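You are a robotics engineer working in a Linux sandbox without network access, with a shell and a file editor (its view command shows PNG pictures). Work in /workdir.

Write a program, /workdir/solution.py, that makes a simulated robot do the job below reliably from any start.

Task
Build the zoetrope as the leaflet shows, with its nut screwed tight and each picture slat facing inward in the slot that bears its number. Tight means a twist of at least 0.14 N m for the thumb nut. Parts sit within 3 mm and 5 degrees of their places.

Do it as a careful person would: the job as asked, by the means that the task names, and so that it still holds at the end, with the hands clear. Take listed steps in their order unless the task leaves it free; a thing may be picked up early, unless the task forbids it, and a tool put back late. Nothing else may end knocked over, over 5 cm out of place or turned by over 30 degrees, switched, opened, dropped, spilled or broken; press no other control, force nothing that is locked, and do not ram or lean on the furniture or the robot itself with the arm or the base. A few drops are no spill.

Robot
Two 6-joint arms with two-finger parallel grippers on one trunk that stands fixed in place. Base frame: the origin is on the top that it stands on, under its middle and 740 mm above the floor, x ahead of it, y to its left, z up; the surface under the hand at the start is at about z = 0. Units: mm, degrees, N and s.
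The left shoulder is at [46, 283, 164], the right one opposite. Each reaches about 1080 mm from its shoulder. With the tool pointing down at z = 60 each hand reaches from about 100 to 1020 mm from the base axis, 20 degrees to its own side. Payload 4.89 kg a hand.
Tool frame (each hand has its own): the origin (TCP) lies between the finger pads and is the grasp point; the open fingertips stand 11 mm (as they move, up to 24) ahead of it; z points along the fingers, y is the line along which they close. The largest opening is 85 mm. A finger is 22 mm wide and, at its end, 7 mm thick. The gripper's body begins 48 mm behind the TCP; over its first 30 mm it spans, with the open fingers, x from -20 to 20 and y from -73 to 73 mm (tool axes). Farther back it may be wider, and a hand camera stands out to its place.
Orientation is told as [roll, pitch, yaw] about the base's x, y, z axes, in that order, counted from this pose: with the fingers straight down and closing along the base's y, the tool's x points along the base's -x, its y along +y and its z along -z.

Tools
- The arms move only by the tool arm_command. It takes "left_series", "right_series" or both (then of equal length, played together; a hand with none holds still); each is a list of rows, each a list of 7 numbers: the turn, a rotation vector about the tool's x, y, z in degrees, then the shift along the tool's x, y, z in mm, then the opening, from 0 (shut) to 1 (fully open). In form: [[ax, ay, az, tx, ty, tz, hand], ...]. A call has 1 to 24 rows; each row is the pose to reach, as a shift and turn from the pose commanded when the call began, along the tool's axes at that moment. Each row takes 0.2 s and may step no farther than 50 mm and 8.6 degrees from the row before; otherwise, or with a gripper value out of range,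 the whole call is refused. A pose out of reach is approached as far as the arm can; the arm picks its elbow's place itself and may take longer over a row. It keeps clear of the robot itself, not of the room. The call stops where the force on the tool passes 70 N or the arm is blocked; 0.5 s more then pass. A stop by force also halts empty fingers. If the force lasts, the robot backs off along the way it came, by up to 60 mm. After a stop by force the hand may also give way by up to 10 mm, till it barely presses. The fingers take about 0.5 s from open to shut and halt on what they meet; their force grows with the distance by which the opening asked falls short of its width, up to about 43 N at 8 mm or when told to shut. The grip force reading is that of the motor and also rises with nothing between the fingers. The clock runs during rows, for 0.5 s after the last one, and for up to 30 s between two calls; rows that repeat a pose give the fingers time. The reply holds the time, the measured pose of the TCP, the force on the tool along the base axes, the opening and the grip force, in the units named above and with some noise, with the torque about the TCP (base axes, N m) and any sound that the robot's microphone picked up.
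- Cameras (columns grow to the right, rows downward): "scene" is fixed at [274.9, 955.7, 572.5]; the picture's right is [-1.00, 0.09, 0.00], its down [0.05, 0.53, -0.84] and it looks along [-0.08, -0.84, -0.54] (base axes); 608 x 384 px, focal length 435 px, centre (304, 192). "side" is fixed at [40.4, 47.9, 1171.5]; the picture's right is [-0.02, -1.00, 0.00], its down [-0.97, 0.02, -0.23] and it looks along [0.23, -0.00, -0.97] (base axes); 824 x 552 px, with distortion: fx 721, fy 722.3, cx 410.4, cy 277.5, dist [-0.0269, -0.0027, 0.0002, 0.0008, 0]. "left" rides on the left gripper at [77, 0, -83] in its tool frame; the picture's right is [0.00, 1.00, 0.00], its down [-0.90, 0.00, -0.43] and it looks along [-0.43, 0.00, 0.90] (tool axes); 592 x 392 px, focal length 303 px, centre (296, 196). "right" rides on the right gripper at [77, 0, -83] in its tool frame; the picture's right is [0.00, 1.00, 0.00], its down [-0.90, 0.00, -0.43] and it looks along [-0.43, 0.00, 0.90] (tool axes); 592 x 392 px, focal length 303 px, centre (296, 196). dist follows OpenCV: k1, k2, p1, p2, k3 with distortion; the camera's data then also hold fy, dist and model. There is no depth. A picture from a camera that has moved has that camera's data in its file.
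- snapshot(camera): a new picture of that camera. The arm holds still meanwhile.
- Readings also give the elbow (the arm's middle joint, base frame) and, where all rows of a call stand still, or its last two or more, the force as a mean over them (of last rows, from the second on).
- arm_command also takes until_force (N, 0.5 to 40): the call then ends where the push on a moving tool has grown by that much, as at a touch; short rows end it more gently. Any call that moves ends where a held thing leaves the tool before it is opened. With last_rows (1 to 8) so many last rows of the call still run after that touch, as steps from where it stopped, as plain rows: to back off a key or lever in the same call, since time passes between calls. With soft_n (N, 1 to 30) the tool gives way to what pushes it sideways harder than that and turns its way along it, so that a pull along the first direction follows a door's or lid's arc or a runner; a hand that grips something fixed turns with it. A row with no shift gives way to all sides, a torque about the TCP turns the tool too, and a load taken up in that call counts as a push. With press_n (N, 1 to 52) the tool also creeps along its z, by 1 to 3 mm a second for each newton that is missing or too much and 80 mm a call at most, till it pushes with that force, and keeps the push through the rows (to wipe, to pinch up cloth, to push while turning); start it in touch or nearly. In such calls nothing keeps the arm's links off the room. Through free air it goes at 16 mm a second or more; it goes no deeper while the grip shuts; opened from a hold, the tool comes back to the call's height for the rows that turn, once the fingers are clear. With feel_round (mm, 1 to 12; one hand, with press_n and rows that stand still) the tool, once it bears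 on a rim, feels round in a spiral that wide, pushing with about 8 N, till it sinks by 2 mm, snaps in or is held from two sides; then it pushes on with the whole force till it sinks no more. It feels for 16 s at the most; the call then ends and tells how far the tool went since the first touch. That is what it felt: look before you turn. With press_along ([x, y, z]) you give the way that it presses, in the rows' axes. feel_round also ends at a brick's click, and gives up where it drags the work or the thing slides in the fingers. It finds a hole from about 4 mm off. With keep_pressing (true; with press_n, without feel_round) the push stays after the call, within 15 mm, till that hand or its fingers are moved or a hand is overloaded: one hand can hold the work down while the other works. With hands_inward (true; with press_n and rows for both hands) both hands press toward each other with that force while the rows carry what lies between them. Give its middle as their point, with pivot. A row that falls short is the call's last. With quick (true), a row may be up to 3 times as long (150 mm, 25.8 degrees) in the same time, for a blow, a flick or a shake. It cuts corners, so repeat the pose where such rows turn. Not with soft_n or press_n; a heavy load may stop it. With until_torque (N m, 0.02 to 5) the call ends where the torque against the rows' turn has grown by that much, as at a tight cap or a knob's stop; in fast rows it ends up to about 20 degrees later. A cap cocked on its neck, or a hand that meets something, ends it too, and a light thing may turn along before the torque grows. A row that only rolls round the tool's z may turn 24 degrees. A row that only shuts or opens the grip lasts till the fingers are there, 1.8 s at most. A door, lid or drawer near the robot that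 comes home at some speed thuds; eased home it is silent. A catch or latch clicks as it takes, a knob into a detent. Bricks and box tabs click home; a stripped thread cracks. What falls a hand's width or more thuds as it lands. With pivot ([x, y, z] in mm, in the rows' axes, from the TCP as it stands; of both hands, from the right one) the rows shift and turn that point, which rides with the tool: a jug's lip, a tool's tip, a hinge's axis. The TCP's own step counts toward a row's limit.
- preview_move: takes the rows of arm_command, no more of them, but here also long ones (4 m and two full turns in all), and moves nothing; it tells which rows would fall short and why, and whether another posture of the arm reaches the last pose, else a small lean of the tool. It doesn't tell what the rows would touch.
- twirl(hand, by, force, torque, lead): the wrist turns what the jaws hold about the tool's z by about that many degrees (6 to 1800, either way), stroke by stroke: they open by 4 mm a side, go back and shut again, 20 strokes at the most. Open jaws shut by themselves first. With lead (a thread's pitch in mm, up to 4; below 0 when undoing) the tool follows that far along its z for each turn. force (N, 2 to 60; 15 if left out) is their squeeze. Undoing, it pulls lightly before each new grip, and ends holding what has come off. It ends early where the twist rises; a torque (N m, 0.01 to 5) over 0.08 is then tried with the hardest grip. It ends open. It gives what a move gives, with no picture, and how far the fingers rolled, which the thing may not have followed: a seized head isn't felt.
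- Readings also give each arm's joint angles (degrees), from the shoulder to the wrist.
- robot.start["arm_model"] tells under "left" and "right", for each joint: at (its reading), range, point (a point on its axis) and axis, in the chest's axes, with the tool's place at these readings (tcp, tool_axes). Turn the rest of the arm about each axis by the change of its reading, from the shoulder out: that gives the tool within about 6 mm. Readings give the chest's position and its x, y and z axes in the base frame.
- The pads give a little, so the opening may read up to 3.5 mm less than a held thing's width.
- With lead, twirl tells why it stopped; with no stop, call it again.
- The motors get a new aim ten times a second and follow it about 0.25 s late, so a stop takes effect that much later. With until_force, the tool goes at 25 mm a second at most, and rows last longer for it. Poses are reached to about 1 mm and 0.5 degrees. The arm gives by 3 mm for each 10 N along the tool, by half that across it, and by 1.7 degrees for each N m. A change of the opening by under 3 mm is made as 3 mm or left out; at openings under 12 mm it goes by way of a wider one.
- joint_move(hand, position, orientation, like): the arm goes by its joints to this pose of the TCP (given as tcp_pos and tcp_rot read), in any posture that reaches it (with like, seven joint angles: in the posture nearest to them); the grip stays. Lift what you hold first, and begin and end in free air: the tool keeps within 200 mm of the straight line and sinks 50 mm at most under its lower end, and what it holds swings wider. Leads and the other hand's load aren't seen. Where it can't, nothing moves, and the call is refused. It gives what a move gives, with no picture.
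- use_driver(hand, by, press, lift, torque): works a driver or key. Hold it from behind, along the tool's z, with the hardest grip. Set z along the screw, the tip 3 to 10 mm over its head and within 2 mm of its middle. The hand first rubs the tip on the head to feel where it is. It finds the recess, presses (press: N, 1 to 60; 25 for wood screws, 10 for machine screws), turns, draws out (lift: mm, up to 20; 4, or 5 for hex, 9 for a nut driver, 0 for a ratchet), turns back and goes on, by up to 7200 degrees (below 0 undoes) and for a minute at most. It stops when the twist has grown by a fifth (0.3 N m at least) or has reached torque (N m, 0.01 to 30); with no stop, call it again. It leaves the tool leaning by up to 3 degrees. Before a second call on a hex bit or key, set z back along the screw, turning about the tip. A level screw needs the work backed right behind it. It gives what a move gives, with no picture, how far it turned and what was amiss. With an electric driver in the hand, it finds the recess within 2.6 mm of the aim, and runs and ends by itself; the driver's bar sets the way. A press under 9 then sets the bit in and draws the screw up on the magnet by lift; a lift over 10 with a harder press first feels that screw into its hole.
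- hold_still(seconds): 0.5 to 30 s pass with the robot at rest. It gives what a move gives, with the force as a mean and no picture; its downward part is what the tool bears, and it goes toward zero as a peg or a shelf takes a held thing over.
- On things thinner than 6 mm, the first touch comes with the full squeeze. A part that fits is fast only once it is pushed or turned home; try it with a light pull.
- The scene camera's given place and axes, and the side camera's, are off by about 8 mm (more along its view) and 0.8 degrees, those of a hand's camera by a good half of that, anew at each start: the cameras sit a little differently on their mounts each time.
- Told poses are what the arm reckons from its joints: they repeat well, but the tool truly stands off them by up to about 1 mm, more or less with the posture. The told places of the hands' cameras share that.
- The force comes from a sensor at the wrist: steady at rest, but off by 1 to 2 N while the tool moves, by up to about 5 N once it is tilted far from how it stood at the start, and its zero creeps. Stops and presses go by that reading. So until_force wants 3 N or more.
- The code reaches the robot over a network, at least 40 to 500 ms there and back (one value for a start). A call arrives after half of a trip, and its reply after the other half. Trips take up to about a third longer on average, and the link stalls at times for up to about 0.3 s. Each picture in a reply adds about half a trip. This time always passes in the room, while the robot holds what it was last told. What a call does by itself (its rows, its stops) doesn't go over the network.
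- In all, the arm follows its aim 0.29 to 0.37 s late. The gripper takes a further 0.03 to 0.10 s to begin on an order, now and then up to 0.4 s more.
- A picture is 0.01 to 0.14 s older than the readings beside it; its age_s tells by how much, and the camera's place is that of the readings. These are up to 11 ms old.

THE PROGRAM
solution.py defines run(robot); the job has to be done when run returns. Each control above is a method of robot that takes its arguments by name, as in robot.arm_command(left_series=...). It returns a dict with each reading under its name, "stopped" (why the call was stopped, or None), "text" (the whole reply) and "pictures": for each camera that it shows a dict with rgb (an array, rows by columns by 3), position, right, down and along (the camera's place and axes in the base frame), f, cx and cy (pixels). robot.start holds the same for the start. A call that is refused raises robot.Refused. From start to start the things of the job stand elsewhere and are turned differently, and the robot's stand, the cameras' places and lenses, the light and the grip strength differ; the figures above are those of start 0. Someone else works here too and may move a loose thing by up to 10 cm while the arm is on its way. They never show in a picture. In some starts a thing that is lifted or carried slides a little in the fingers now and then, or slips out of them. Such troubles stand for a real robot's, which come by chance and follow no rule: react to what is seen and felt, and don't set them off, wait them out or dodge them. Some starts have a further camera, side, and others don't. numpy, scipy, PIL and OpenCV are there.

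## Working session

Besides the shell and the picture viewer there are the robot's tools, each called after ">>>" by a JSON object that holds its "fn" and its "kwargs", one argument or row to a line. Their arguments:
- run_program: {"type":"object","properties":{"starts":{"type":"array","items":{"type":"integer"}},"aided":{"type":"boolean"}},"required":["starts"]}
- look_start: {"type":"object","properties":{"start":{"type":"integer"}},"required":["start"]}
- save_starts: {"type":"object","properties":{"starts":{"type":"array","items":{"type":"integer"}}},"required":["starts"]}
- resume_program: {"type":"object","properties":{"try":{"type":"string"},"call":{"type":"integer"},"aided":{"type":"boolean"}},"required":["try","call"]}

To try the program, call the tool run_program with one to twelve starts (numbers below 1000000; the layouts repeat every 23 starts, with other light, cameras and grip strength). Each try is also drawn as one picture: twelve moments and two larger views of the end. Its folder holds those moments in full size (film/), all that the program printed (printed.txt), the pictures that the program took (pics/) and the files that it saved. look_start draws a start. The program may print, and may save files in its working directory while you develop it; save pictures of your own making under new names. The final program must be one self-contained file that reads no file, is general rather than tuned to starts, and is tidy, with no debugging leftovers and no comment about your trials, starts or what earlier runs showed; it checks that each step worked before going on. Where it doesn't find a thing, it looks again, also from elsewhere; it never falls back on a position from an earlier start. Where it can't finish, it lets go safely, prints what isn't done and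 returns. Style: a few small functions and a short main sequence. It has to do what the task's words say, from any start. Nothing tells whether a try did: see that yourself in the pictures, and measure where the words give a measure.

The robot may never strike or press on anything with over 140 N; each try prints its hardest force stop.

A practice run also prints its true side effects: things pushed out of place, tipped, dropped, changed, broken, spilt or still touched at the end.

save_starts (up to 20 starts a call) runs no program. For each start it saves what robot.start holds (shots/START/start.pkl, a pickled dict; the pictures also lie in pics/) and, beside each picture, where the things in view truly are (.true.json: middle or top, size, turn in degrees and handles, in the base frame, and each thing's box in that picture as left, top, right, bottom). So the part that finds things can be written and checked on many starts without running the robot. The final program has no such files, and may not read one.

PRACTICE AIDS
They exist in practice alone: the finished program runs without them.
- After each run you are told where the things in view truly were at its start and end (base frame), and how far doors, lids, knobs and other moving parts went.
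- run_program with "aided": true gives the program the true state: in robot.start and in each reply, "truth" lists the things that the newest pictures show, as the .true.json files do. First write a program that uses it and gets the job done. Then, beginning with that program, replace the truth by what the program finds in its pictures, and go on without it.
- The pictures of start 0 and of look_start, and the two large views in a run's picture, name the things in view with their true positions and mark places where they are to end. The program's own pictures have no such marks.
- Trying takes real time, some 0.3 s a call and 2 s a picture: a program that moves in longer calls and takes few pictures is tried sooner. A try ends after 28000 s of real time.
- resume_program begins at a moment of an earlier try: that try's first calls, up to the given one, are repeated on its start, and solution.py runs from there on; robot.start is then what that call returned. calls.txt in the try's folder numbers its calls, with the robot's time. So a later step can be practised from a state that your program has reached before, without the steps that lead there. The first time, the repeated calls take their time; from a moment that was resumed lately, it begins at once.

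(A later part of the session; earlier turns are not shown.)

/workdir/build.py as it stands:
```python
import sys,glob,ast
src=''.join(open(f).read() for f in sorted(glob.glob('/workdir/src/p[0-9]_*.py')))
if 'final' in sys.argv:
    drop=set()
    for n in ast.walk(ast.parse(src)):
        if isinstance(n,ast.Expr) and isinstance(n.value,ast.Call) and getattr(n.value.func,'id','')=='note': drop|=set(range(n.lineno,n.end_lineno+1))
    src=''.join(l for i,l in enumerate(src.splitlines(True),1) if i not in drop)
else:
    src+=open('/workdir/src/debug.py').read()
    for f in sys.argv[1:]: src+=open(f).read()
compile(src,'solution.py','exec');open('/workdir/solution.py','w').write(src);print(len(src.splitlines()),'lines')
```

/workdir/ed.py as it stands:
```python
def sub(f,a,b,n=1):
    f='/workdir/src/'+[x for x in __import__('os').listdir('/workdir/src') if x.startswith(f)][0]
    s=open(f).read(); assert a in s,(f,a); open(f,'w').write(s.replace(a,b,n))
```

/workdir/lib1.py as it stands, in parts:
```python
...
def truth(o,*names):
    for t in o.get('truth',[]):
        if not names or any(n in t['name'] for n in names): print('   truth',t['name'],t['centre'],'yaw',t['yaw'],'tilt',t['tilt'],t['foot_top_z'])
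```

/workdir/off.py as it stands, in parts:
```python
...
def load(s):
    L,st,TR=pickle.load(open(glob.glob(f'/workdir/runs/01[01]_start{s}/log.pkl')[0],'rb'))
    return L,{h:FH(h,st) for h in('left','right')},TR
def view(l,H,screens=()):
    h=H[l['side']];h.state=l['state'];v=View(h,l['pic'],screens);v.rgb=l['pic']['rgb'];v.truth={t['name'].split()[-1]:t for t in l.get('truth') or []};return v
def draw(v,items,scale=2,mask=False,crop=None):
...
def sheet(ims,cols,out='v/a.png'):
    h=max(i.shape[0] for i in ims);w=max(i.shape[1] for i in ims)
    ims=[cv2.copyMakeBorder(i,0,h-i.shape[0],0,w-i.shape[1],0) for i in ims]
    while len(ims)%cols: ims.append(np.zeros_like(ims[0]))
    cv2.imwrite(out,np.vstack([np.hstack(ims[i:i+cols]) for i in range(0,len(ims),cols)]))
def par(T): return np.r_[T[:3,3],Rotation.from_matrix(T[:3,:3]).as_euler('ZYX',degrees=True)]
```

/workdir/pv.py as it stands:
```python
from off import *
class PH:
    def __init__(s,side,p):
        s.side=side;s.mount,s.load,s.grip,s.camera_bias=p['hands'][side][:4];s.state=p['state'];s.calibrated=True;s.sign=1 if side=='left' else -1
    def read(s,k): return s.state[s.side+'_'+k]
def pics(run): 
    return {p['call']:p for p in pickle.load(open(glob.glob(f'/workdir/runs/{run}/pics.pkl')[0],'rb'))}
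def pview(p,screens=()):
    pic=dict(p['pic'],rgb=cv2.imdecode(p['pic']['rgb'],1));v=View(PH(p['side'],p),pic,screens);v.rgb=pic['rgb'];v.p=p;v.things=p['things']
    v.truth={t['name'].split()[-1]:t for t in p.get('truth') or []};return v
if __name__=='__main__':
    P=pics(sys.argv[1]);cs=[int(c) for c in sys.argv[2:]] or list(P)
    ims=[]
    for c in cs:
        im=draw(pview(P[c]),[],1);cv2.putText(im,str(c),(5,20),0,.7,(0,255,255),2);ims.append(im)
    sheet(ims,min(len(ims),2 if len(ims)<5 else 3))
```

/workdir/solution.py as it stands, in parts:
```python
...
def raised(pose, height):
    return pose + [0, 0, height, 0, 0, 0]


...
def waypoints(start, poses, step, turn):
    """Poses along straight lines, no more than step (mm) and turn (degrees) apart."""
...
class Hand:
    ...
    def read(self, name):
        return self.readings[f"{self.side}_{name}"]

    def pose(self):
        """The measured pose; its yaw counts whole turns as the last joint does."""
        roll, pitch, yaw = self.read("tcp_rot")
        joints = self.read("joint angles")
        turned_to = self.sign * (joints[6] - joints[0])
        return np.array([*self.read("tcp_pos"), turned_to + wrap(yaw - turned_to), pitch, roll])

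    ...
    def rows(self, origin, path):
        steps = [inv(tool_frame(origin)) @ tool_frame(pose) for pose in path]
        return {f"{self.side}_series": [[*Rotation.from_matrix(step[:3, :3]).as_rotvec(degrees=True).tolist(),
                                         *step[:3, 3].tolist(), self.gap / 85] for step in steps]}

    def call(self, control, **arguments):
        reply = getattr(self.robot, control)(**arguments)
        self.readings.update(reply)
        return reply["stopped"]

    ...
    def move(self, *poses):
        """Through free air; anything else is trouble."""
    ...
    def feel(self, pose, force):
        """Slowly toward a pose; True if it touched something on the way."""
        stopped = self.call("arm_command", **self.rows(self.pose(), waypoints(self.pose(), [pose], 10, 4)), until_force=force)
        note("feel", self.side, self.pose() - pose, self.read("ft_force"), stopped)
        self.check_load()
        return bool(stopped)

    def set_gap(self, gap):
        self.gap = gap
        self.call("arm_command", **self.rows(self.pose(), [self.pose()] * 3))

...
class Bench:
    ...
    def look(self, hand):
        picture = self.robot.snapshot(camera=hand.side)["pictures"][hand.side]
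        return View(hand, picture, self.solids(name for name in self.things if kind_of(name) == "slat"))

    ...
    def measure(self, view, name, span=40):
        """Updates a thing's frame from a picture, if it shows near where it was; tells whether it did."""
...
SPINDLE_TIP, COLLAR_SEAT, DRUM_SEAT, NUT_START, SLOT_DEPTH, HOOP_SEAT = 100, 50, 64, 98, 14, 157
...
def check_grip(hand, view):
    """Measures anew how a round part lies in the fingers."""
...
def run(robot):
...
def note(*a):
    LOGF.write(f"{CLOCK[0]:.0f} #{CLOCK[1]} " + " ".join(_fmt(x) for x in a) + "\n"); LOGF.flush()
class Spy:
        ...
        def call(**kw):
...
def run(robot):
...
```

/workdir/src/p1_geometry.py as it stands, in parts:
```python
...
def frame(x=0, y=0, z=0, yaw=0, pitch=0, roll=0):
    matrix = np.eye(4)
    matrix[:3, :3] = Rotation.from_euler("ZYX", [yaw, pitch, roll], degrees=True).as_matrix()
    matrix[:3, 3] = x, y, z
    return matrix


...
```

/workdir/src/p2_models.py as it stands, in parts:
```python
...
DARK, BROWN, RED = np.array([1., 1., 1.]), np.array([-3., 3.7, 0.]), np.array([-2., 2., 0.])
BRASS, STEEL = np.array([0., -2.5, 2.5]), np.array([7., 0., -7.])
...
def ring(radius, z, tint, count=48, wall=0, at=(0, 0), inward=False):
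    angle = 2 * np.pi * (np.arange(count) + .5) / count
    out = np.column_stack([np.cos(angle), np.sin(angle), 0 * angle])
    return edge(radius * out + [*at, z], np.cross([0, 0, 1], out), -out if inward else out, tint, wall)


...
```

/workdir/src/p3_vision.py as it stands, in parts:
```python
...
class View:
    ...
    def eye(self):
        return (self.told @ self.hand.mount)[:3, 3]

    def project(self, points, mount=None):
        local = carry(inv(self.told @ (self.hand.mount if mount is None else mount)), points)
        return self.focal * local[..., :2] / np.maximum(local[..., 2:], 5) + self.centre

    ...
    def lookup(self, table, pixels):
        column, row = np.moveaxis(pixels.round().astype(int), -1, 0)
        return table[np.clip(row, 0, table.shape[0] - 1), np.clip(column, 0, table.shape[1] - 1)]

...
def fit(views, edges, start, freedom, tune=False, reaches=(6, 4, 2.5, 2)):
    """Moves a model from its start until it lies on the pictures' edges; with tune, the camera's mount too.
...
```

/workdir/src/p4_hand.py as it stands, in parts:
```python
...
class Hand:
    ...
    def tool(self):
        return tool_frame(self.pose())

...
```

View /workdir/v/a.png

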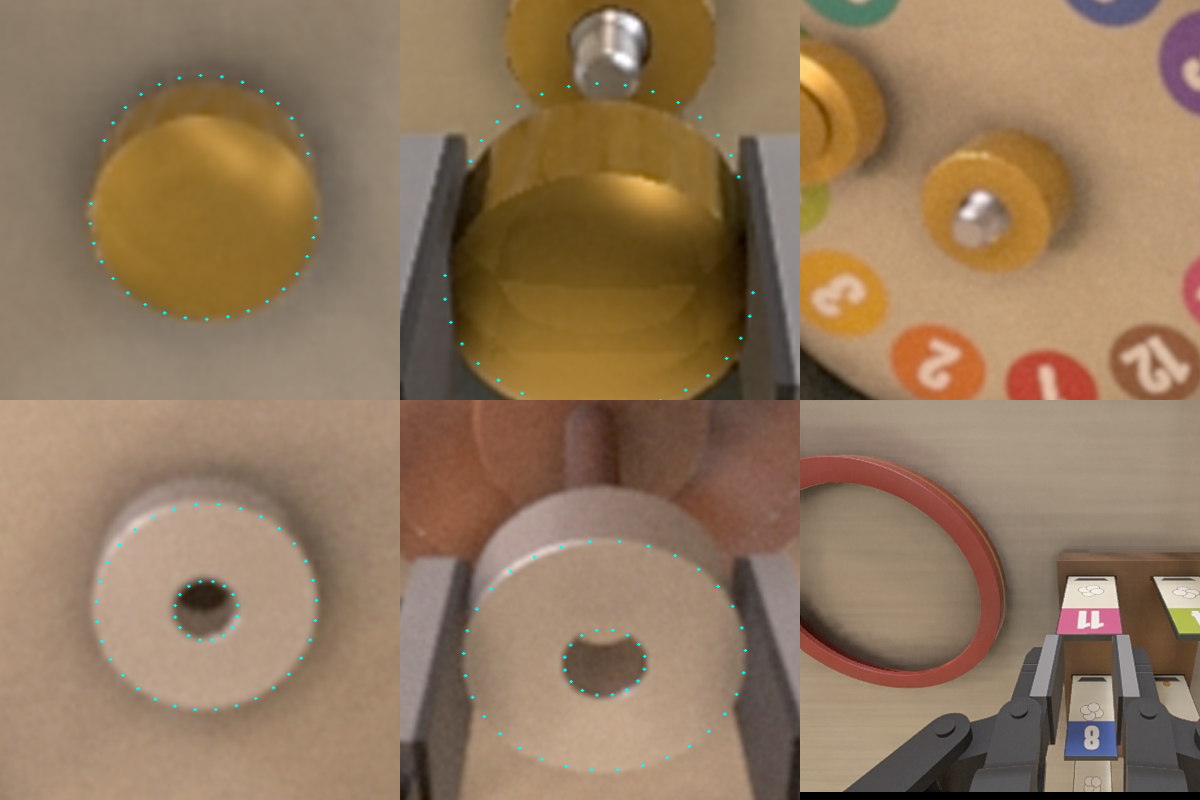

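View /workdir/v/b.png

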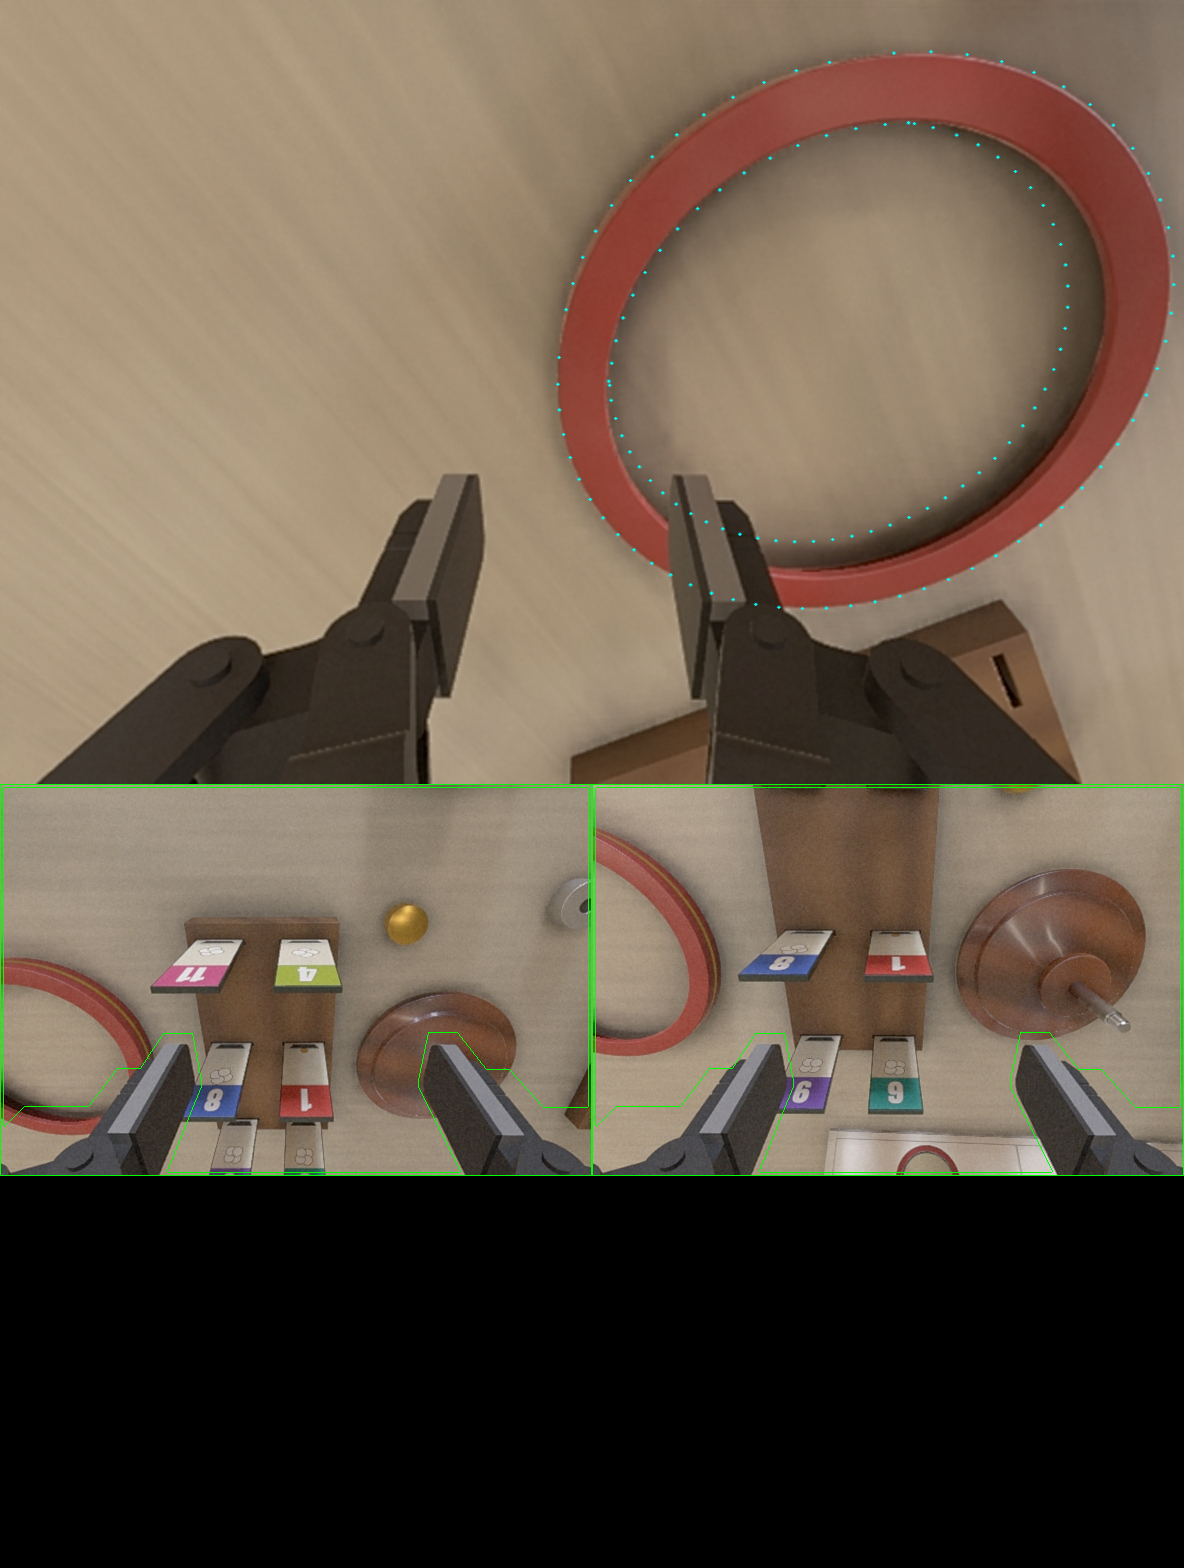

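```bash
cd /workdir; export OMP_NUM_THREADS=1; python3 - <<'E'
from pv import *
from scipy.optimize import minimize
M=pickle.load(open('v/M.pkl','rb'))
# hoop geometry from the collected close views
hv=[];nv=[];cv=[]
for s in range(12):
    L,H,TR=load(s)
    for h in H: H[h].mount=M[s,h]
    for l in L:
        if l['tag']=='hoop':
            v=view(l,H);hv.append((v,frame(*v.truth['hoop']['centre'][:2])))
        if l['tag']=='collar':
            v=view(l,H);cv.append((v,frame(*v.truth['collar']['centre'][:2])))
P=pics('014_start2');hv.append((pview(P[273]),frame(231,-279)))
def ev(E,vs):
    r=[fit([v],E,T,[5,5,0,0,0,0]) for v,T in vs];d=np.array([f[:2,3]-T[:2,3] for (f,_),(v,T) in zip(r,vs)])
    return np.mean([s for _,s in r]),np.min([s for _,s in r]),d.mean(0),d.std(0)
for ro in(95.5,96,96.5,97):
  for wall in (0,14,20):
    print('outer',ro,wall,*ev(ring(ro,20,RED,64,wall=wall),hv))
for ri in(79.5,80,80.5,81):
  for wall in (0,3,4,5):
    print('inner',ri,wall,*ev(ring(ri,20,RED,64,wall=wall,inward=True),hv))
E
```

```text
outer 95.5 0 0.4496152424237723 0.38333333333333336 [ 0.74 -0.01] [1.18 0.86]
outer 95.5 14 0.4581622509707809 0.38333333333333336 [0.67 0.1 ] [1.2  0.74]
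outer 95.5 20 0.45388874669727663 0.38333333333333336 [0.66 0.12] [1.2  0.74]
outer 96 0 0.5278273828328073 0.359375 [0.38 0.1 ] [0.96 0.33]
outer 96 14 0.533525388530813 0.359375 [0.37 0.13] [0.96 0.3 ]
outer 96 20 0.5249783799838045 0.359375 [0.37 0.13] [0.96 0.3 ]
outer 96.5 0 0.7792002709765868 0.47368421052631576 [-0.15  0.06] [0.59 0.47]
outer 96.5 14 0.776351268127584 0.47368421052631576 [-0.15  0.11] [0.59 0.44]
outer 96.5 20 0.7692287610050769 0.47368421052631576 [-0.14  0.1 ] [0.6  0.44]
outer 97 0 0.9743589743589743 0.6666666666666666 [-0.26 -0.02] [0.6  0.41]
outer 97 14 0.9579100145137881 0.4528301886792453 [-0.27  0.02] [0.56 0.42]
outer 97 20 0.9608127721335269 0.49056603773584906 [-0.26  0.  ] [0.59 0.41]
inner 79.5 0 0.8536375181422351 0.5660377358490566 [-1.41  0.27] [0.56 0.65]
inner 79.5 3 0.43938873626373626 0.265625 [-1.53  0.39] [0.83 0.91]
inner 79.5 4 0.40401785714285715 0.265625 [-1.5  -0.18] [0.65 1.21]
inner 79.5 5 0.37002060439560436 0.28125 [-1.35 -0.22] [0.85 1.3 ]
inner 80 0 0.9336168639053254 0.7307692307692307 [-1.23  0.09] [0.61 0.51]
inner 80 3 0.6359508547008547 0.421875 [-1.02  0.56] [0.68 0.71]
inner 80 4 0.4922733516483516 0.3125 [-1.16  0.65] [0.7  0.72]
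inner 80 5 0.4378434065934066 0.34375 [-1.19  0.21] [0.61 1.06]
inner 80.5 0 0.7069156804733728 0.546875 [-0.76  0.01] [0.54 0.43]
inner 80.5 3 0.8797850145137881 0.4528301886792453 [-0.75  0.31] [0.52 0.44]
inner 80.5 4 0.7662037037037037 0.578125 [-0.67  0.47] [0.56 0.58]
inner 80.5 5 0.5691964285714286 0.3125 [-0.77  0.63] [0.59 0.62]
inner 81 0 0.4849297337278106 0.40625 [-0.09  0.01] [0.46 0.46]
inner 81 3 0.9185867198838896 0.660377358490566 [-0.64  0.16] [0.42 0.39]
inner 81 4 0.9148902394775036 0.4716981132075472 [-0.51  0.26] [0.46 0.38]
inner 81 5 0.8429042022792023 0.6296296296296297 [-0.4  0.4] [0.46 0.45]
```

```bash
cd /workdir; export OMP_NUM_THREADS=1; python3 - <<'E'
from pv import *
P=pics('014_start2');P0=pics('014_start0');P3=pics('014_start3')
# all views of the nut lying on the table in start 2, with the final mounts
mounts={s:P[97]['hands'][s][0] for s in('left','right')}
vs=[]
for c,p in P.items():
    if c<=91:
        v=pview(p);v.hand.mount=mounts[p['side']];px=v.project(np.array([195.,46,10]))
        if 30<px[0]<560 and 30<px[1]<360 and not v.lookup(v.hidden,px) and norm(v.eye()-[195,46,10])<330: vs.append(v);print(c,v.eye(),px)
for r in(14.5,15,15.5):
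 for top in (14,15,16,17):
  for bot in(0,2,3,4):
    f,s=fit(vs,ring(r,top,BRASS,32,wall=top-bot),frame(195,46),[5,5,0,0,0,0])
    if s>.5: print(r,top,bot,f[:2,3],round(s,2))
ims=[draw(v,[(ring(15,15,BRASS,32,wall=12),frame(194.5,45.5))],7,crop=([195,46,10],150)) for v in vs[:11]]
v=pview(P[119+7]);ims.append(draw(v,[],4,crop=([358,108,80],150)))
sheet(ims,4)
E
```

```text
11 [412.56 154.32 232.73] [236.87 314.48]
26 [322.9  180.49 234.31] [ 60.56 131.99]
36 [140.84 -51.57 247.19] [421.6  123.13]
47 [305.5  158.19 222.12] [42.75 56.09]
53 [304.5  157.99 231.93] [57.12 56.83]
63 [351.01 108.04 261.12] [181.24  94.84]
74 [348.91  35.79 262.51] [502.41  30.91]
81 [322.9  180.09 262.49] [ 85.52 122.2 ]
91 [148.8  -27.3  196.91] [290.96 188.98]
```

View /workdir/v/a.png

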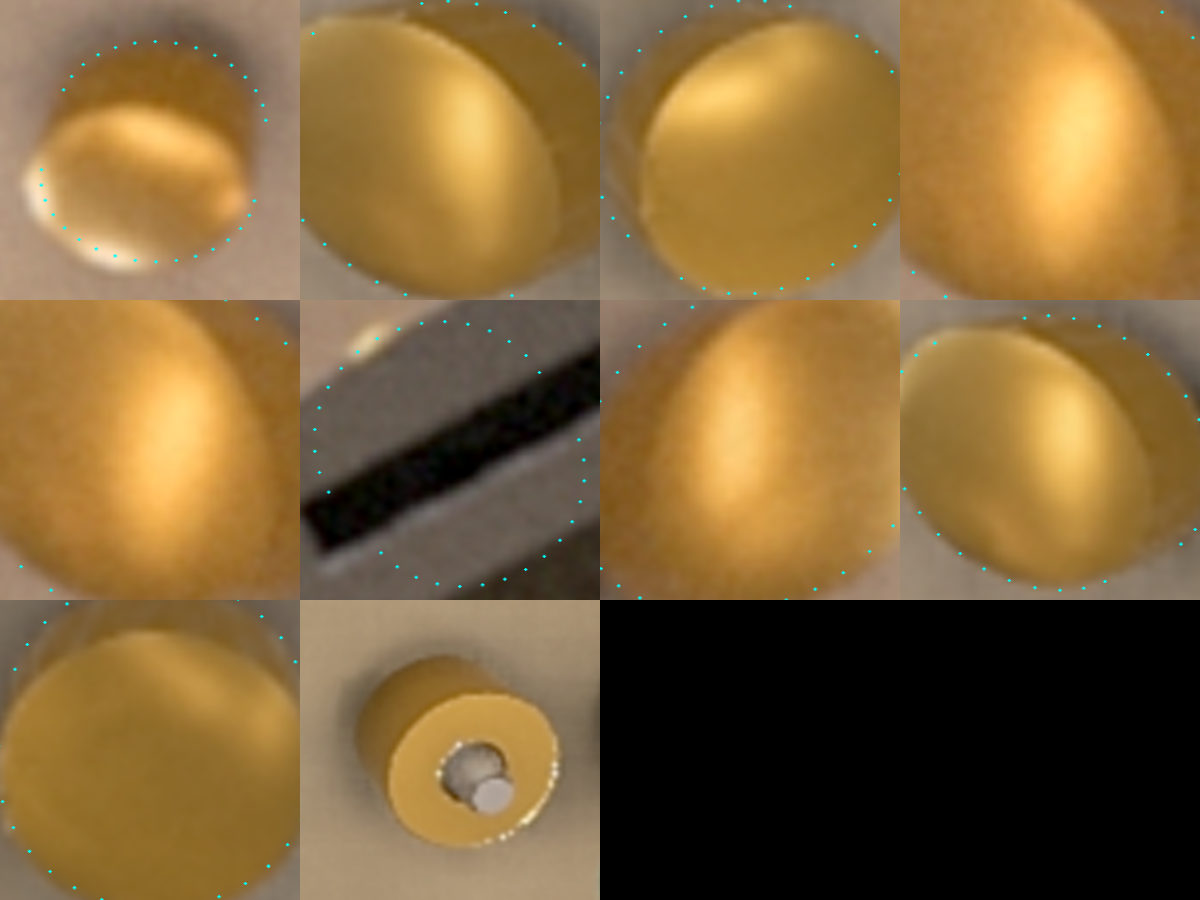

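```bash
cd /workdir; export OMP_NUM_THREADS=1; python3 - <<'E'
from pv import *
P=pics('014_start2')
mounts={s:P[97]['hands'][s][0] for s in('left','right')}
vs=[]
for c in (11,26,36,47,53,74,81,91):
    v=pview(P[c]);v.hand.mount=mounts[P[c]['side']];vs.append(v)
def fitall(E,T):
    # per-view hands: joint xy fit by averaging
    r=[fit([v],E,T,[5,5,0,0,0,0]) for v in vs];xy=np.array([f[:2,3] for f,_ in r]);return np.mean([s for _,s in r]),xy.mean(0),xy.std(0)
R=[]
for r in(14.6,15,15.4):
 for top in (14,15,16,17,18):
  for bot in(0,2,3,4,5):
    R.append((r,top,bot,*fitall(ring(r,top,BRASS,32,wall=top-bot),frame(195,46))))
for x in sorted(R,key=lambda x:-x[3]+.2*x[5].sum())[:10]: print(*x)
v=pview(P[97])
for top,bot in((15,0),(16,3),(16,4),(16,2),(17,4),(17,3)):
    f,s=fit([v],ring(15,top,BRASS,32,wall=top-bot),v.tool@v.hand.grip,[5,5,0,0,0,0],reaches=(10,6,4,2.5,2));print(top,bot,par(inv(v.tool)@f),s)
E
```

```text
14.6 16 5 0.82421875 [194.51  46.52] [0.28 0.41]
14.6 15 4 0.828125 [194.12  46.28] [0.51 0.28]
14.6 16 4 0.81640625 [194.28  46.45] [0.38 0.39]
15 15 5 0.765625 [194.34  46.4 ] [0.36 0.29]
14.6 15 3 0.82421875 [193.89  46.22] [0.7  0.39]
15 15 4 0.76171875 [194.1   46.36] [0.53 0.26]
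15 14 4 0.80078125 [193.93  46.16] [0.65 0.37]
14.6 15 5 0.75 [194.29  46.31] [0.56 0.23]
14.6 17 5 0.796875 [194.69  46.68] [0.31 0.72]
15 14 5 0.765625 [194.09  46.17] [0.63 0.31]
15 0 [  -2.36    0.11   24.5  -120.      0.   -180.  ] 0.8181818181818182
16 3 [  -1.23    0.18   24.5  -120.      0.   -180.  ] 0.7142857142857143
16 4 [  -1.26    0.16   24.5  -120.      0.   -180.  ] 0.47619047619047616
16 2 [  -1.28    0.18   24.5  -120.      0.   -180.  ] 0.8571428571428571
17 4 [  -0.19    0.21   24.5  -120.      0.   -180.  ] 0.85
17 3 [  -0.34    0.16   24.5  -120.      0.   -180.  ] 0.8095238095238095
```

```bash
cd /workdir; sed -n 1,8p runs/014_start2/calls.txt | cut -c1-200; grep -n -B6 -A3 twirl runs/014_start2/calls.txt | cut -c1-200; tail -n 45 runs/014_start2/calls.txt | cut -c1-100 | head -30
```

```text
1 1.1 s arm_command
2 2.6 s arm_command
3 4.3 s arm_command
4 4.5 s preview_move
5 6.2 s arm_command
6 6.4 s snapshot
7 10.1 s arm_command
8 10.3 s preview_move
134-134 185.5 s arm_command
135-135 185.7 s preview_move
136-136 188.1 s arm_command
137-137 188.3 s snapshot
138-138 189.6 s arm_command
139-139 191.5 s arm_command
140:140 211.7 s twirl
141-141 213.6 s arm_command
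142-142 214.9 s arm_command
143-143 218.9 s arm_command
325 538.5 s preview_move
326 541.4 s arm_command
327 541.6 s snapshot
328 545.1 s arm_command
329 546.2 s arm_command
330 548.6 s arm_command
331 550.7 s arm_command
332 551.8 s arm_command
333 556.7 s arm_command
334 556.9 s snapshot
335 558.1 s arm_command
336 560.5 s arm_command
337 562.2 s arm_command
338 563.4 s arm_command
339 563.6 s preview_move
340 563.8 s preview_move
341 564.1 s preview_move
342 564.3 s preview_move
343 564.5 s preview_move
344 564.7 s preview_move
345 564.9 s preview_move
346 565.2 s preview_move
347 565.6 s preview_move
348 565.9 s preview_move
349 566.1 s preview_move
350 566.3 s preview_move
351 566.5 s preview_move
352 571.7 s arm_command
353 571.9 s snapshot
354 572.3 s preview_move
```

```bash
cd /workdir; python3 - <<'E'
from ed import sub
sub('debug','''            if name != "preview_move": CLOCK[1] += 1
''','''            CLOCK[1] += 1
''')
sub('p2','''ring(15, 15, BRASS, 32, wall=15)''','''ring(14.7, 16, BRASS, 32, wall=11.5)''')
sub('p2','''ring(80, 20, RED, 64, wall=20, inward=True)''','''ring(81, 20, RED, 64, wall=4, inward=True)''')
E
cat > resume.py <<'E'
# python3 resume.py RUN SNAPSHOT_CALL experiment.py : solution.py that restores the bench as it was at that snapshot
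import sys,pickle,glob,base64,subprocess
P={p['call']:p for p in pickle.load(open(glob.glob(f'/workdir/runs/{sys.argv[1]}/pics.pkl')[0],'rb'))}
p=P[int(sys.argv[2])]
st=dict(things={k:v.tolist() for k,v in p['things'].items()},seated=p['seated'],call=p['call'],
        hands={s:[x.tolist() if hasattr(x,'tolist') else x for x in h] for s,h in p['hands'].items()})
open('/tmp/res.py','w').write('''
STATE = %r
def restore(robot):
    o = robot.hold_still(seconds=.5)
    robot.start = dict(o, pictures={s: dict(position=np.zeros(3)) for s in ("left", "right")})
    b = Bench(robot); b.things.update({k: np.array(v) for k, v in STATE["things"].items()}); b.seated = STATE["seated"]
    for h in b.hands:
        m, h.load, g, bias = STATE["hands"][h.side][:4]
        h.mount, h.grip, h.camera_bias, h.calibrated = np.array(m), None if g is None else np.array(g), np.array(bias), True
        h.gap = 0 if h.load else h.read("finger_gap")
    return b
def _run(robot): experiment(restore(robot), robot)
''' % st)
subprocess.run(['python3','build.py','/tmp/res.py',sys.argv[3]])
E
cat > /tmp/e1.py <<'E'
def experiment(bench, robot):
    hand = bench.right
    hand.grip[0, 3] = 0.3
    view = bench.look(hand); bench.measure(view, "drum", 9)
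    g = hand.grip.copy(); check_grip(hand, view); hand.grip = g
    pose0 = hand.pose()
    at = frame(*bench.things["drum"][:2, 3], NUT_START, pose0[3] + 120 - 180) 
    centre = np.r_[bench.things["drum"][:2, 3], 122.5, pose0[3], 0, 0]
    for d in (0, 1, -1, 1.6, -1.6, 2.3, -2.3, 3.2):
        for ax in (0, 1):
            p = centre.copy(); p[ax] += d
            hand.move(raised(p, 6)); hand.feel(raised(p, -4), 4)
            a = hand.pose(); o = robot.hold_still(seconds=.5); hand.readings.update(o)
            note("PROBE", d, ax, "at", a - centre, "F", hand.read("ft_force"))
            hand.move(raised(hand.pose(), 6))
            if d == 0: break
    hand.move(raised(centre, 6)); hand.feel(raised(centre, -4), 4)
    for k in range(4):
        p = hand.pose()
        hand.call("arm_command", **hand.rows(p, waypoints(p, [p - [0, 0, 0, 45, 0, 0]], 10, 15)), press_n=4)
        note("TURN", hand.pose(), hand.read("ft_force"), hand.read("wrist_torque"), hand.read("joint angles")[6])
        p = hand.pose()
        t = hand.feel(raised(p, 4), 3); note("PULL", t, hand.pose() - p, hand.read("ft_force"))
        hand.feel(raised(p, -1), 3)
    view = bench.look(hand); bench.measure(view, "drum", 9)
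    hand.load = None
    for _ in range(5):
        stopped = hand.call("twirl", hand=hand.side, by=720, lead=1.25, force=20, torque=.2)
        note("twirl", hand.pose(), stopped, hand.read("wrist_torque"), hand.read("finger_gap"))
        if stopped: break
    hand.set_gap(0); note("shut", hand.read("finger_gap"), hand.read("wrist_torque"), hand.pose())
    for tq in (.1, .17, .2):
        p = hand.pose()
        s = hand.call("arm_command", **hand.rows(p, waypoints(p, [p - [0, 0, 0, 20, 0, 0]], 10, 1)), until_torque=tq)
        note("TORQUE", tq, s, hand.pose() - p, hand.read("wrist_torque"), hand.read("ft_force"))
    hand.set_gap(44); hand.move(raised(hand.pose(), 50))
    view = bench.look(hand); bench.measure(view, "drum", 9)
E
python3 resume.py 014_start2 97 /tmp/e1.py
```

```text
1049 lines
```

>>> {"fn": "resume_program", "kwargs": {
  "try": "014_start2",
  "call": 137,
  "aided": true
}}

```text
start 2: the program ran to its end; ended at 453 s after 87 calls; force stops 0; side effects: none; picture: runs/015_start2/film.png
truly, at the start (base frame, mm): zoetrope foot middle [358.0, 108.0, 50.0], turned -90.0 degrees; steel collar middle [205.0, 120.0, 7.0], turned -103.0 degrees; slotted drum middle [275.0, 488.0, 13.0], turned -104.0 degrees; picture slat middle [315.0, -46.0, 53.0], turned -90.0 degrees; picture slat middle [220.0, 266.0, 53.0], turned -90.0 degrees; picture slat middle [410.0, 266.0, 53.0], turned -90.0 degrees; picture slat middle [220.0, -46.0, 53.0], turned -90.0 degrees; picture slat middle [315.0, 266.0, 53.0], turned -90.0 degrees; picture slat middle [410.0, -46.0, 53.0], turned -90.0 degrees; picture slat middle [220.0, 330.0, 53.0], turned -90.0 degrees; picture slat middle [315.0, -110.0, 53.0], turned -90.0 degrees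; picture slat middle [410.0, -110.0, 53.0], turned -90.0 degrees; picture slat middle [315.0, 330.0, 53.0], turned -90.0 degrees; picture slat middle [220.0, -110.0, 53.0], turned -90.0 degrees; picture slat middle [410.0, 330.0, 53.0], turned -90.0 degrees; red hoop middle [231.0, -279.0, 10.0], turned -88.0 degrees
truly, at the end (base frame, mm): zoetrope foot middle [355.0, 108.0, 50.0], turned -92.0 degrees; steel collar middle [356.0, 108.0, 57.0], turned -96.0 degrees; slotted drum middle [355.0, 108.0, 77.0], turned -106.0 degrees; picture slat middle [315.0, -46.0, 53.0], turned -90.0 degrees; picture slat middle [220.0, 266.0, 53.0], turned -90.0 degrees; picture slat middle [410.0, 266.0, 53.0], turned -90.0 degrees; picture slat middle [220.0, -46.0, 53.0], turned -90.0 degrees; picture slat middle [315.0, 266.0, 53.0], turned -90.0 degrees; picture slat middle [410.0, -46.0, 53.0], turned -90.0 degrees; picture slat middle [220.0, 330.0, 53.0], turned -90.0 degrees; picture slat middle [315.0, -110.0, 53.0], turned -90.0 degrees; picture slat middle [410.0, -110.0, 53.0], turned -90.0 degrees; picture slat middle [315.0, 330.0, 53.0], turned -90.0 degrees; picture slat middle [220.0, -110.0, 53.0], turned -90.0 degrees; picture slat middle [410.0, 330.0, 53.0], turned -90.0 degrees; red hoop middle [231.0, -279.0, 10.0], turned -88.0 degrees
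```

```bash
cd /workdir; grep -v " feel " runs/015*/log.txt | cut -c1-260
```

```text
190 #2 measure drum right <[357.6 108.0 64.0 -14.9 0.00 0.00]> support 0.93 moved 0.50
190 #2 grip nut <[0.30 -0.00 24.5 -120.0 0.00 -180.0]> seen <[-1.71 0.20 24.5 -120.0 0.00 -180.0]> 0.64 free <[2.79 0.25 20.3 -120.0 1.36 -178.3]>
194 #5 PROBE 0 0 at [0.36 0.24 -0.20 -0.00 -0.20 0.00] F [1.40 2.50 -0.30]
199 #9 PROBE 1 0 at [0.26 0.14 -0.40 0.00 -0.10 0.00] F [-2.60 0.30 -2.20]
204 #13 PROBE 1 1 at [0.36 0.44 -0.60 -0.10 -0.20 0.10] F [3.90 -1.00 -0.20]
209 #17 PROBE -1 0 at [-0.34 -0.16 -0.80 -0.10 0.30 -0.10] F [0.10 -0.90 0.60]
214 #21 PROBE -1 1 at [-0.54 -0.56 -0.90 0.00 -0.20 0.10] F [0.20 -0.90 0.30]
218 #25 PROBE 1.60 0 at [1.66 0.04 0.40 0.30 0.20 -0.10] F [0.40 -0.40 0.20]
223 #29 PROBE 1.60 1 at [-0.14 2.54 0.30 -0.20 -0.10 0.10] F [0.40 -0.20 0.30]
228 #33 PROBE -1.60 0 at [-0.74 -0.96 -1.10 -0.20 0.30 -0.30] F [3.20 -0.80 0.00]
233 #37 PROBE -1.60 1 at [-0.94 -0.86 -1.30 0.30 -0.10 0.30] F [-2.80 0.10 0.60]
238 #41 PROBE 2.30 0 at [2.36 -0.46 0.00 -0.20 0.10 -0.20] F [0.70 -0.20 0.30]
243 #45 PROBE 2.30 1 at [0.16 2.44 0.00 -0.20 -0.20 0.50] F [0.40 -0.30 0.60]
248 #49 PROBE -2.30 0 at [-1.74 -0.36 -1.10 -0.10 0.00 -0.10] F [2.60 -1.40 0.20]
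253 #53 PROBE -2.30 1 at [0.36 -2.16 0.00 0.20 0.00 -0.20] F [0.10 -0.60 0.60]
258 #57 PROBE 3.20 0 at [3.46 0.24 0.00 0.20 0.00 -0.20] F [0.20 0.10 0.40]
263 #61 PROBE 3.20 1 at [0.36 3.44 -0.20 -0.10 -0.20 0.20] F [0.30 -0.60 0.10]
268 #65 TURN [358.3 107.1 121.3 15.2 0.00 -0.40] [0.50 -2.20 2.90] [-0.15 0.07 0.03] 32.7
269 #66 PULL True [0.00 0.10 0.00 -0.50 0.00 0.00] [0.90 -1.20 0.10]
272 #68 TURN [357.8 105.8 121.2 -29.5 0.00 -0.40] [1.30 -9.50 3.70] [-0.18 0.10 0.05] 77.2
273 #69 PULL True [0.00 0.10 0.00 -0.10 0.00 -0.10] [0.20 -4.30 0.80]
276 #71 TURN [356.6 105.6 121.2 -74.6 -0.20 -0.70] [-3.80 -11.0 5.00] [-0.17 0.15 0.06] 122.2
277 #72 PULL True [0.00 0.00 0.00 -0.20 0.00 0.10] [0.60 -4.50 1.40]
279 #74 TURN [355.3 106.9 120.9 -119.5 0.00 -0.70] [-6.40 -4.00 1.10] [-0.09 0.03 0.04] 167.1
280 #75 PULL True [-0.10 0.10 0.00 -0.10 -0.10 0.00] [-2.70 -3.80 0.20]
282 #77 measure drum right <[356.1 108.8 64.0 -16.5 0.00 0.00]> support 0.94 moved 1.75
344 #78 reply twirl [fingers rolled: 720.0 strokes: 6]
344 #78 twirl [356.0 108.4 118.3 60.0 -0.30 1.20] None [0.10 0.10 0.02] 44.4
396 #79 reply twirl [fingers rolled: 720.0 strokes: 6]
396 #79 twirl [355.6 107.5 115.3 60.7 -0.10 1.50] None [0.09 0.06 0.01] 44.4
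444 #80 reply twirl [fingers rolled: 540.0 strokes: 6 stopped: the twist at the wrist rose to the torque asked for]
444 #80 twirl [355.6 107.9 113.2 57.8 0.50 1.20] the twist at the wrist rose to the torque asked for [0.02 -0.04 0.01] 44.4
445 #81 shut 29.2 [0.01 -0.08 -0.01] [355.5 108.0 113.2 57.8 0.50 1.10]
446 #82 reply arm_command [stopped in row 2 (right hand): the torque grew by the amount asked; the commanded pose is now the measured one]
446 #82 TORQUE 0.10 stopped in row 2 (right hand): the torque grew by the amount asked; the commanded pose is now the measured one [0.00 0.00 0.00 -0.50 0.10 0.00] [0.02 -0.01 -0.20] [-0.40 0.00 0.00]
448 #83 reply arm_command [stopped in row 4 (right hand): the torque grew by the amount asked; the commanded pose is now the measured one]
448 #83 TORQUE 0.17 stopped in row 4 (right hand): the torque grew by the amount asked; the commanded pose is now the measured one [0.00 0.00 0.00 -1.10 0.00 -0.20] [0.02 -0.03 -0.24] [-0.30 -0.30 0.10]
449 #84 reply arm_command [stopped in row 4 (right hand): the torque grew by the amount asked; the commanded pose is now the measured one]
449 #84 TORQUE 0.20 stopped in row 4 (right hand): the torque grew by the amount asked; the commanded pose is now the measured one [0.00 0.10 0.00 -0.90 0.00 -0.10] [-0.02 -0.01 -0.23] [-0.20 0.00 0.10]
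452 #87 measure drum right <[355.1 107.9 64.0 -16.2 0.00 0.00]> support 1.00 moved 1.30
452 #87 END cpu 0.62
```

```bash
cd /workdir; cat > /tmp/e1.py <<'E'
def experiment(bench, robot):
    hand = bench.right
    pose0 = hand.pose()
    centre = np.r_[357.2, 107.6, 122.5, pose0[3], 0, 0]
    for d in ((0, 0), (2.2, 0), (0, -2.5), (-3, 2), (7, 0), (1, 1)):
        p = centre + [*d, 0, 0, 0, 0]
        hand.move(raised(p, 6)); hand.feel(raised(p, -4), 4)
        a = hand.pose()
        s = hand.call("arm_command", **hand.rows(a, [a] * 3), press_n=8, feel_round=3)
        note("ROUND", d, "from", a - centre, "to", hand.pose() - centre, "F", hand.read("ft_force"))
        hand.move(raised(hand.pose(), 8))
        view = bench.look(hand); bench.measure(view, "drum", 9); g = hand.grip.copy(); check_grip(hand, view); hand.grip = g
E
python3 resume.py 014_start2 97 /tmp/e1.py
```

```text
1024 lines
```

>>> {"fn": "resume_program", "kwargs": {
  "try": "014_start2",
  "call": 137,
  "aided": true
}}

```text
start 2: the program ran to its end; ended at 278 s after 31 calls; force stops 0; side effects: zt nut is still touched; picture: runs/016_start2/film.png
truly, at the start (base frame, mm): zoetrope foot middle [358.0, 108.0, 50.0], turned -90.0 degrees; steel collar middle [205.0, 120.0, 7.0], turned -103.0 degrees; slotted drum middle [275.0, 488.0, 13.0], turned -104.0 degrees; picture slat middle [315.0, -46.0, 53.0], turned -90.0 degrees; picture slat middle [220.0, 266.0, 53.0], turned -90.0 degrees; picture slat middle [410.0, 266.0, 53.0], turned -90.0 degrees; picture slat middle [220.0, -46.0, 53.0], turned -90.0 degrees; picture slat middle [315.0, 266.0, 53.0], turned -90.0 degrees; picture slat middle [410.0, -46.0, 53.0], turned -90.0 degrees; picture slat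 middle [220.0, 330.0, 53.0], turned -90.0 degrees; picture slat middle [315.0, -110.0, 53.0], turned -90.0 degrees; picture slat middle [410.0, -110.0, 53.0], turned -90.0 degrees; picture slat middle [315.0, 330.0, 53.0], turned -90.0 degrees; picture slat middle [220.0, -110.0, 53.0], turned -90.0 degrees; picture slat middle [410.0, 330.0, 53.0], turned -90.0 degrees; red hoop middle [231.0, -279.0, 10.0], turned -88.0 degrees
truly, at the end (base frame, mm): zoetrope foot middle [360.0, 105.0, 50.0], turned -90.0 degrees; slotted drum middle [360.0, 105.0, 77.0], turned -105.0 degrees; picture slat middle [315.0, -46.0, 53.0], turned -90.0 degrees; picture slat middle [220.0, 266.0, 53.0], turned -90.0 degrees; picture slat middle [410.0, 266.0, 53.0], turned -90.0 degrees; picture slat middle [220.0, -46.0, 53.0], turned -90.0 degrees; picture slat middle [315.0, 266.0, 53.0], turned -90.0 degrees; picture slat middle [410.0, -46.0, 53.0], turned -90.0 degrees; picture slat middle [220.0, 330.0, 53.0], turned -90.0 degrees; picture slat middle [315.0, -110.0, 53.0], turned -90.0 degrees; picture slat middle [410.0, -110.0, 53.0], turned -90.0 degrees; picture slat middle [315.0, 330.0, 53.0], turned -90.0 degrees; picture slat middle [220.0, -110.0, 53.0], turned -90.0 degrees; picture slat middle [410.0, 330.0, 53.0], turned -90.0 degrees; red hoop middle [231.0, -279.0, 10.0], turned -88.0 degrees; thumb nut middle [360.0, 106.0, 116.0], turned 105.0 degrees
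```

```bash
cd /workdir; grep -v " feel right" runs/016*/log.txt | cut -c1-330
```

```text
197 #4 reply arm_command [the right tool went since the first touch: [0.1, 0.2, -0.2] stopped in row 3 (right hand): it sank and bears again, or is held from two sides; the commanded pose is now the measured one]
197 #4 ROUND [0 0] from [0.80 0.30 -0.50 -0.10 0.00 0.00] to [0.90 0.50 -0.80 0.40 0.50 0.10] F [0.10 -0.70 1.00]
198 #6 truth-in-hand nut [0.33 -0.07 -1.40] tilt 0 0.40
198 #6 measure drum right <[357.6 107.6 64.0 -15.3 0.00 0.00]> support 0.93 moved 0.79
198 #6 grip nut <[0.11 -0.00 24.5 -120.0 0.00 -180.0]> seen <[-0.78 0.06 24.5 -120.0 0.00 -180.0]> 0.64 free <[0.50 0.13 23.1 -120.0 -0.62 -179.5]>
207 #9 reply arm_command [the right tool went since the first touch: [-0.8, 0.1, 0.0] stopped in row 3 (right hand): it sank and bears again, or is held from two sides; the commanded pose is now the measured one]
207 #9 ROUND [2.20 0] from [1.40 -0.50 -1.50 0.00 0.10 -0.10] to [1.00 -0.30 -1.60 0.50 -0.20 -0.20] F [1.20 0.10 0.70]
208 #11 truth-in-hand!! nut [-0.42 -0.79 -2.70] tilt 0 0.28
208 #11 measure drum right <[358.5 107.2 64.0 -15.1 0.00 0.00]> support 0.93 moved 0.91
208 #11 grip nut <[0.11 -0.00 24.5 -120.0 0.00 -180.0]> seen <[-1.60 0.31 24.5 -120.0 0.00 -180.0]> 0.64 free <[0.03 0.20 22.7 -120.0 -0.88 -179.6]>
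220 #14 reply arm_command [the right tool went since the first touch: [3.6, 1.4, -1.8] stopped in row 3 (right hand): it sank and bears again, or is held from two sides; the commanded pose is now the measured one]
220 #14 ROUND [0 -2.50] from [-0.30 -2.70 -0.10 0.00 0.00 0.20] to [3.30 -1.40 -2.20 -0.50 0.50 -0.40] F [-0.50 -1.10 0.80]
221 #16 truth-in-hand!! nut [-0.09 -0.32 -2.70] tilt 0 0.57
221 #16 measure drum right <[360.0 105.6 64.0 -14.9 0.00 0.00]> support 0.93 moved 2.21
221 #16 grip nut <[0.11 -0.00 24.5 -120.0 0.00 -180.0]> seen <[-2.45 0.70 24.5 -120.0 0.00 -180.0]> 0.52 free <[-0.08 0.31 22.1 -120.0 -0.87 -178.9]>
241 #19 reply arm_command [the right tool went since the first touch: [0.4, -3.1, -0.3]]
241 #19 ROUND [-3 2] from [-3.00 1.60 -0.50 0.00 0.20 0.20] to [-2.70 -1.50 -1.00 -0.40 -0.30 -0.10] F [3.20 1.00 7.00]
243 #21 truth-in-hand!! nut [-0.36 -0.45 -3.20] tilt 0 0.10
243 #21 measure drum right <[360.1 105.5 64.0 -14.9 0.00 0.00]> support 0.95 moved 0.20
243 #21 grip nut <[0.11 -0.00 24.5 -120.0 0.00 -180.0]> seen <[-1.98 0.99 24.5 -120.0 0.00 -180.0]> 0.45 free <[-0.10 0.15 21.8 -120.0 1.45 179.3]>
263 #24 reply arm_command [the right tool went since the first touch: [2.7, 1.0, -0.1]]
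263 #24 ROUND [7 0] from [7.90 0.30 -1.00 0.10 0.00 0.20] to [10.4 1.10 -1.20 -0.90 0.00 0.10] F [-1.90 2.40 6.50]
264 #26 truth-in-hand!! nut [-0.86 -0.29 -3.40] tilt 0 0.14
264 #26 measure drum right <[359.9 105.6 64.0 -14.9 0.00 0.00]> support 0.93 moved 0.23
264 #26 grip nut <[0.11 -0.00 24.5 -120.0 0.00 -180.0]> seen <[-2.24 -1.14 24.5 -120.0 0.00 -180.0]> 0.45 free <[0.59 0.21 21.2 -120.0 -0.35 179.8]>
277 #29 reply arm_command [the right tool went since the first touch: [1.2, -4.3, -2.7] stopped in row 3 (right hand): it sank and bears again, or is held from two sides; the commanded pose is now the measured one]
277 #29 ROUND [1 1] from [1.10 1.30 -1.40 -0.10 0.10 0.10] to [2.20 -2.90 -3.90 -0.20 0.60 -0.40] F [0.30 -2.10 1.10]
278 #31 truth-in-hand!! nut [-1.79 0.19 -4.62] tilt 0 0.78
278 #31 measure drum right <[359.7 105.4 64.0 -15.2 0.00 0.00]> support 0.93 moved 0.35
278 #31 grip nut <[0.11 -0.00 24.5 -120.0 0.00 -180.0]> seen <[-3.83 -0.26 24.5 -120.0 0.00 -180.0]> 0.29 free <[-0.91 0.18 19.8 -120.0 -0.79 -179.3]>
278 #31 END cpu 0.47
```

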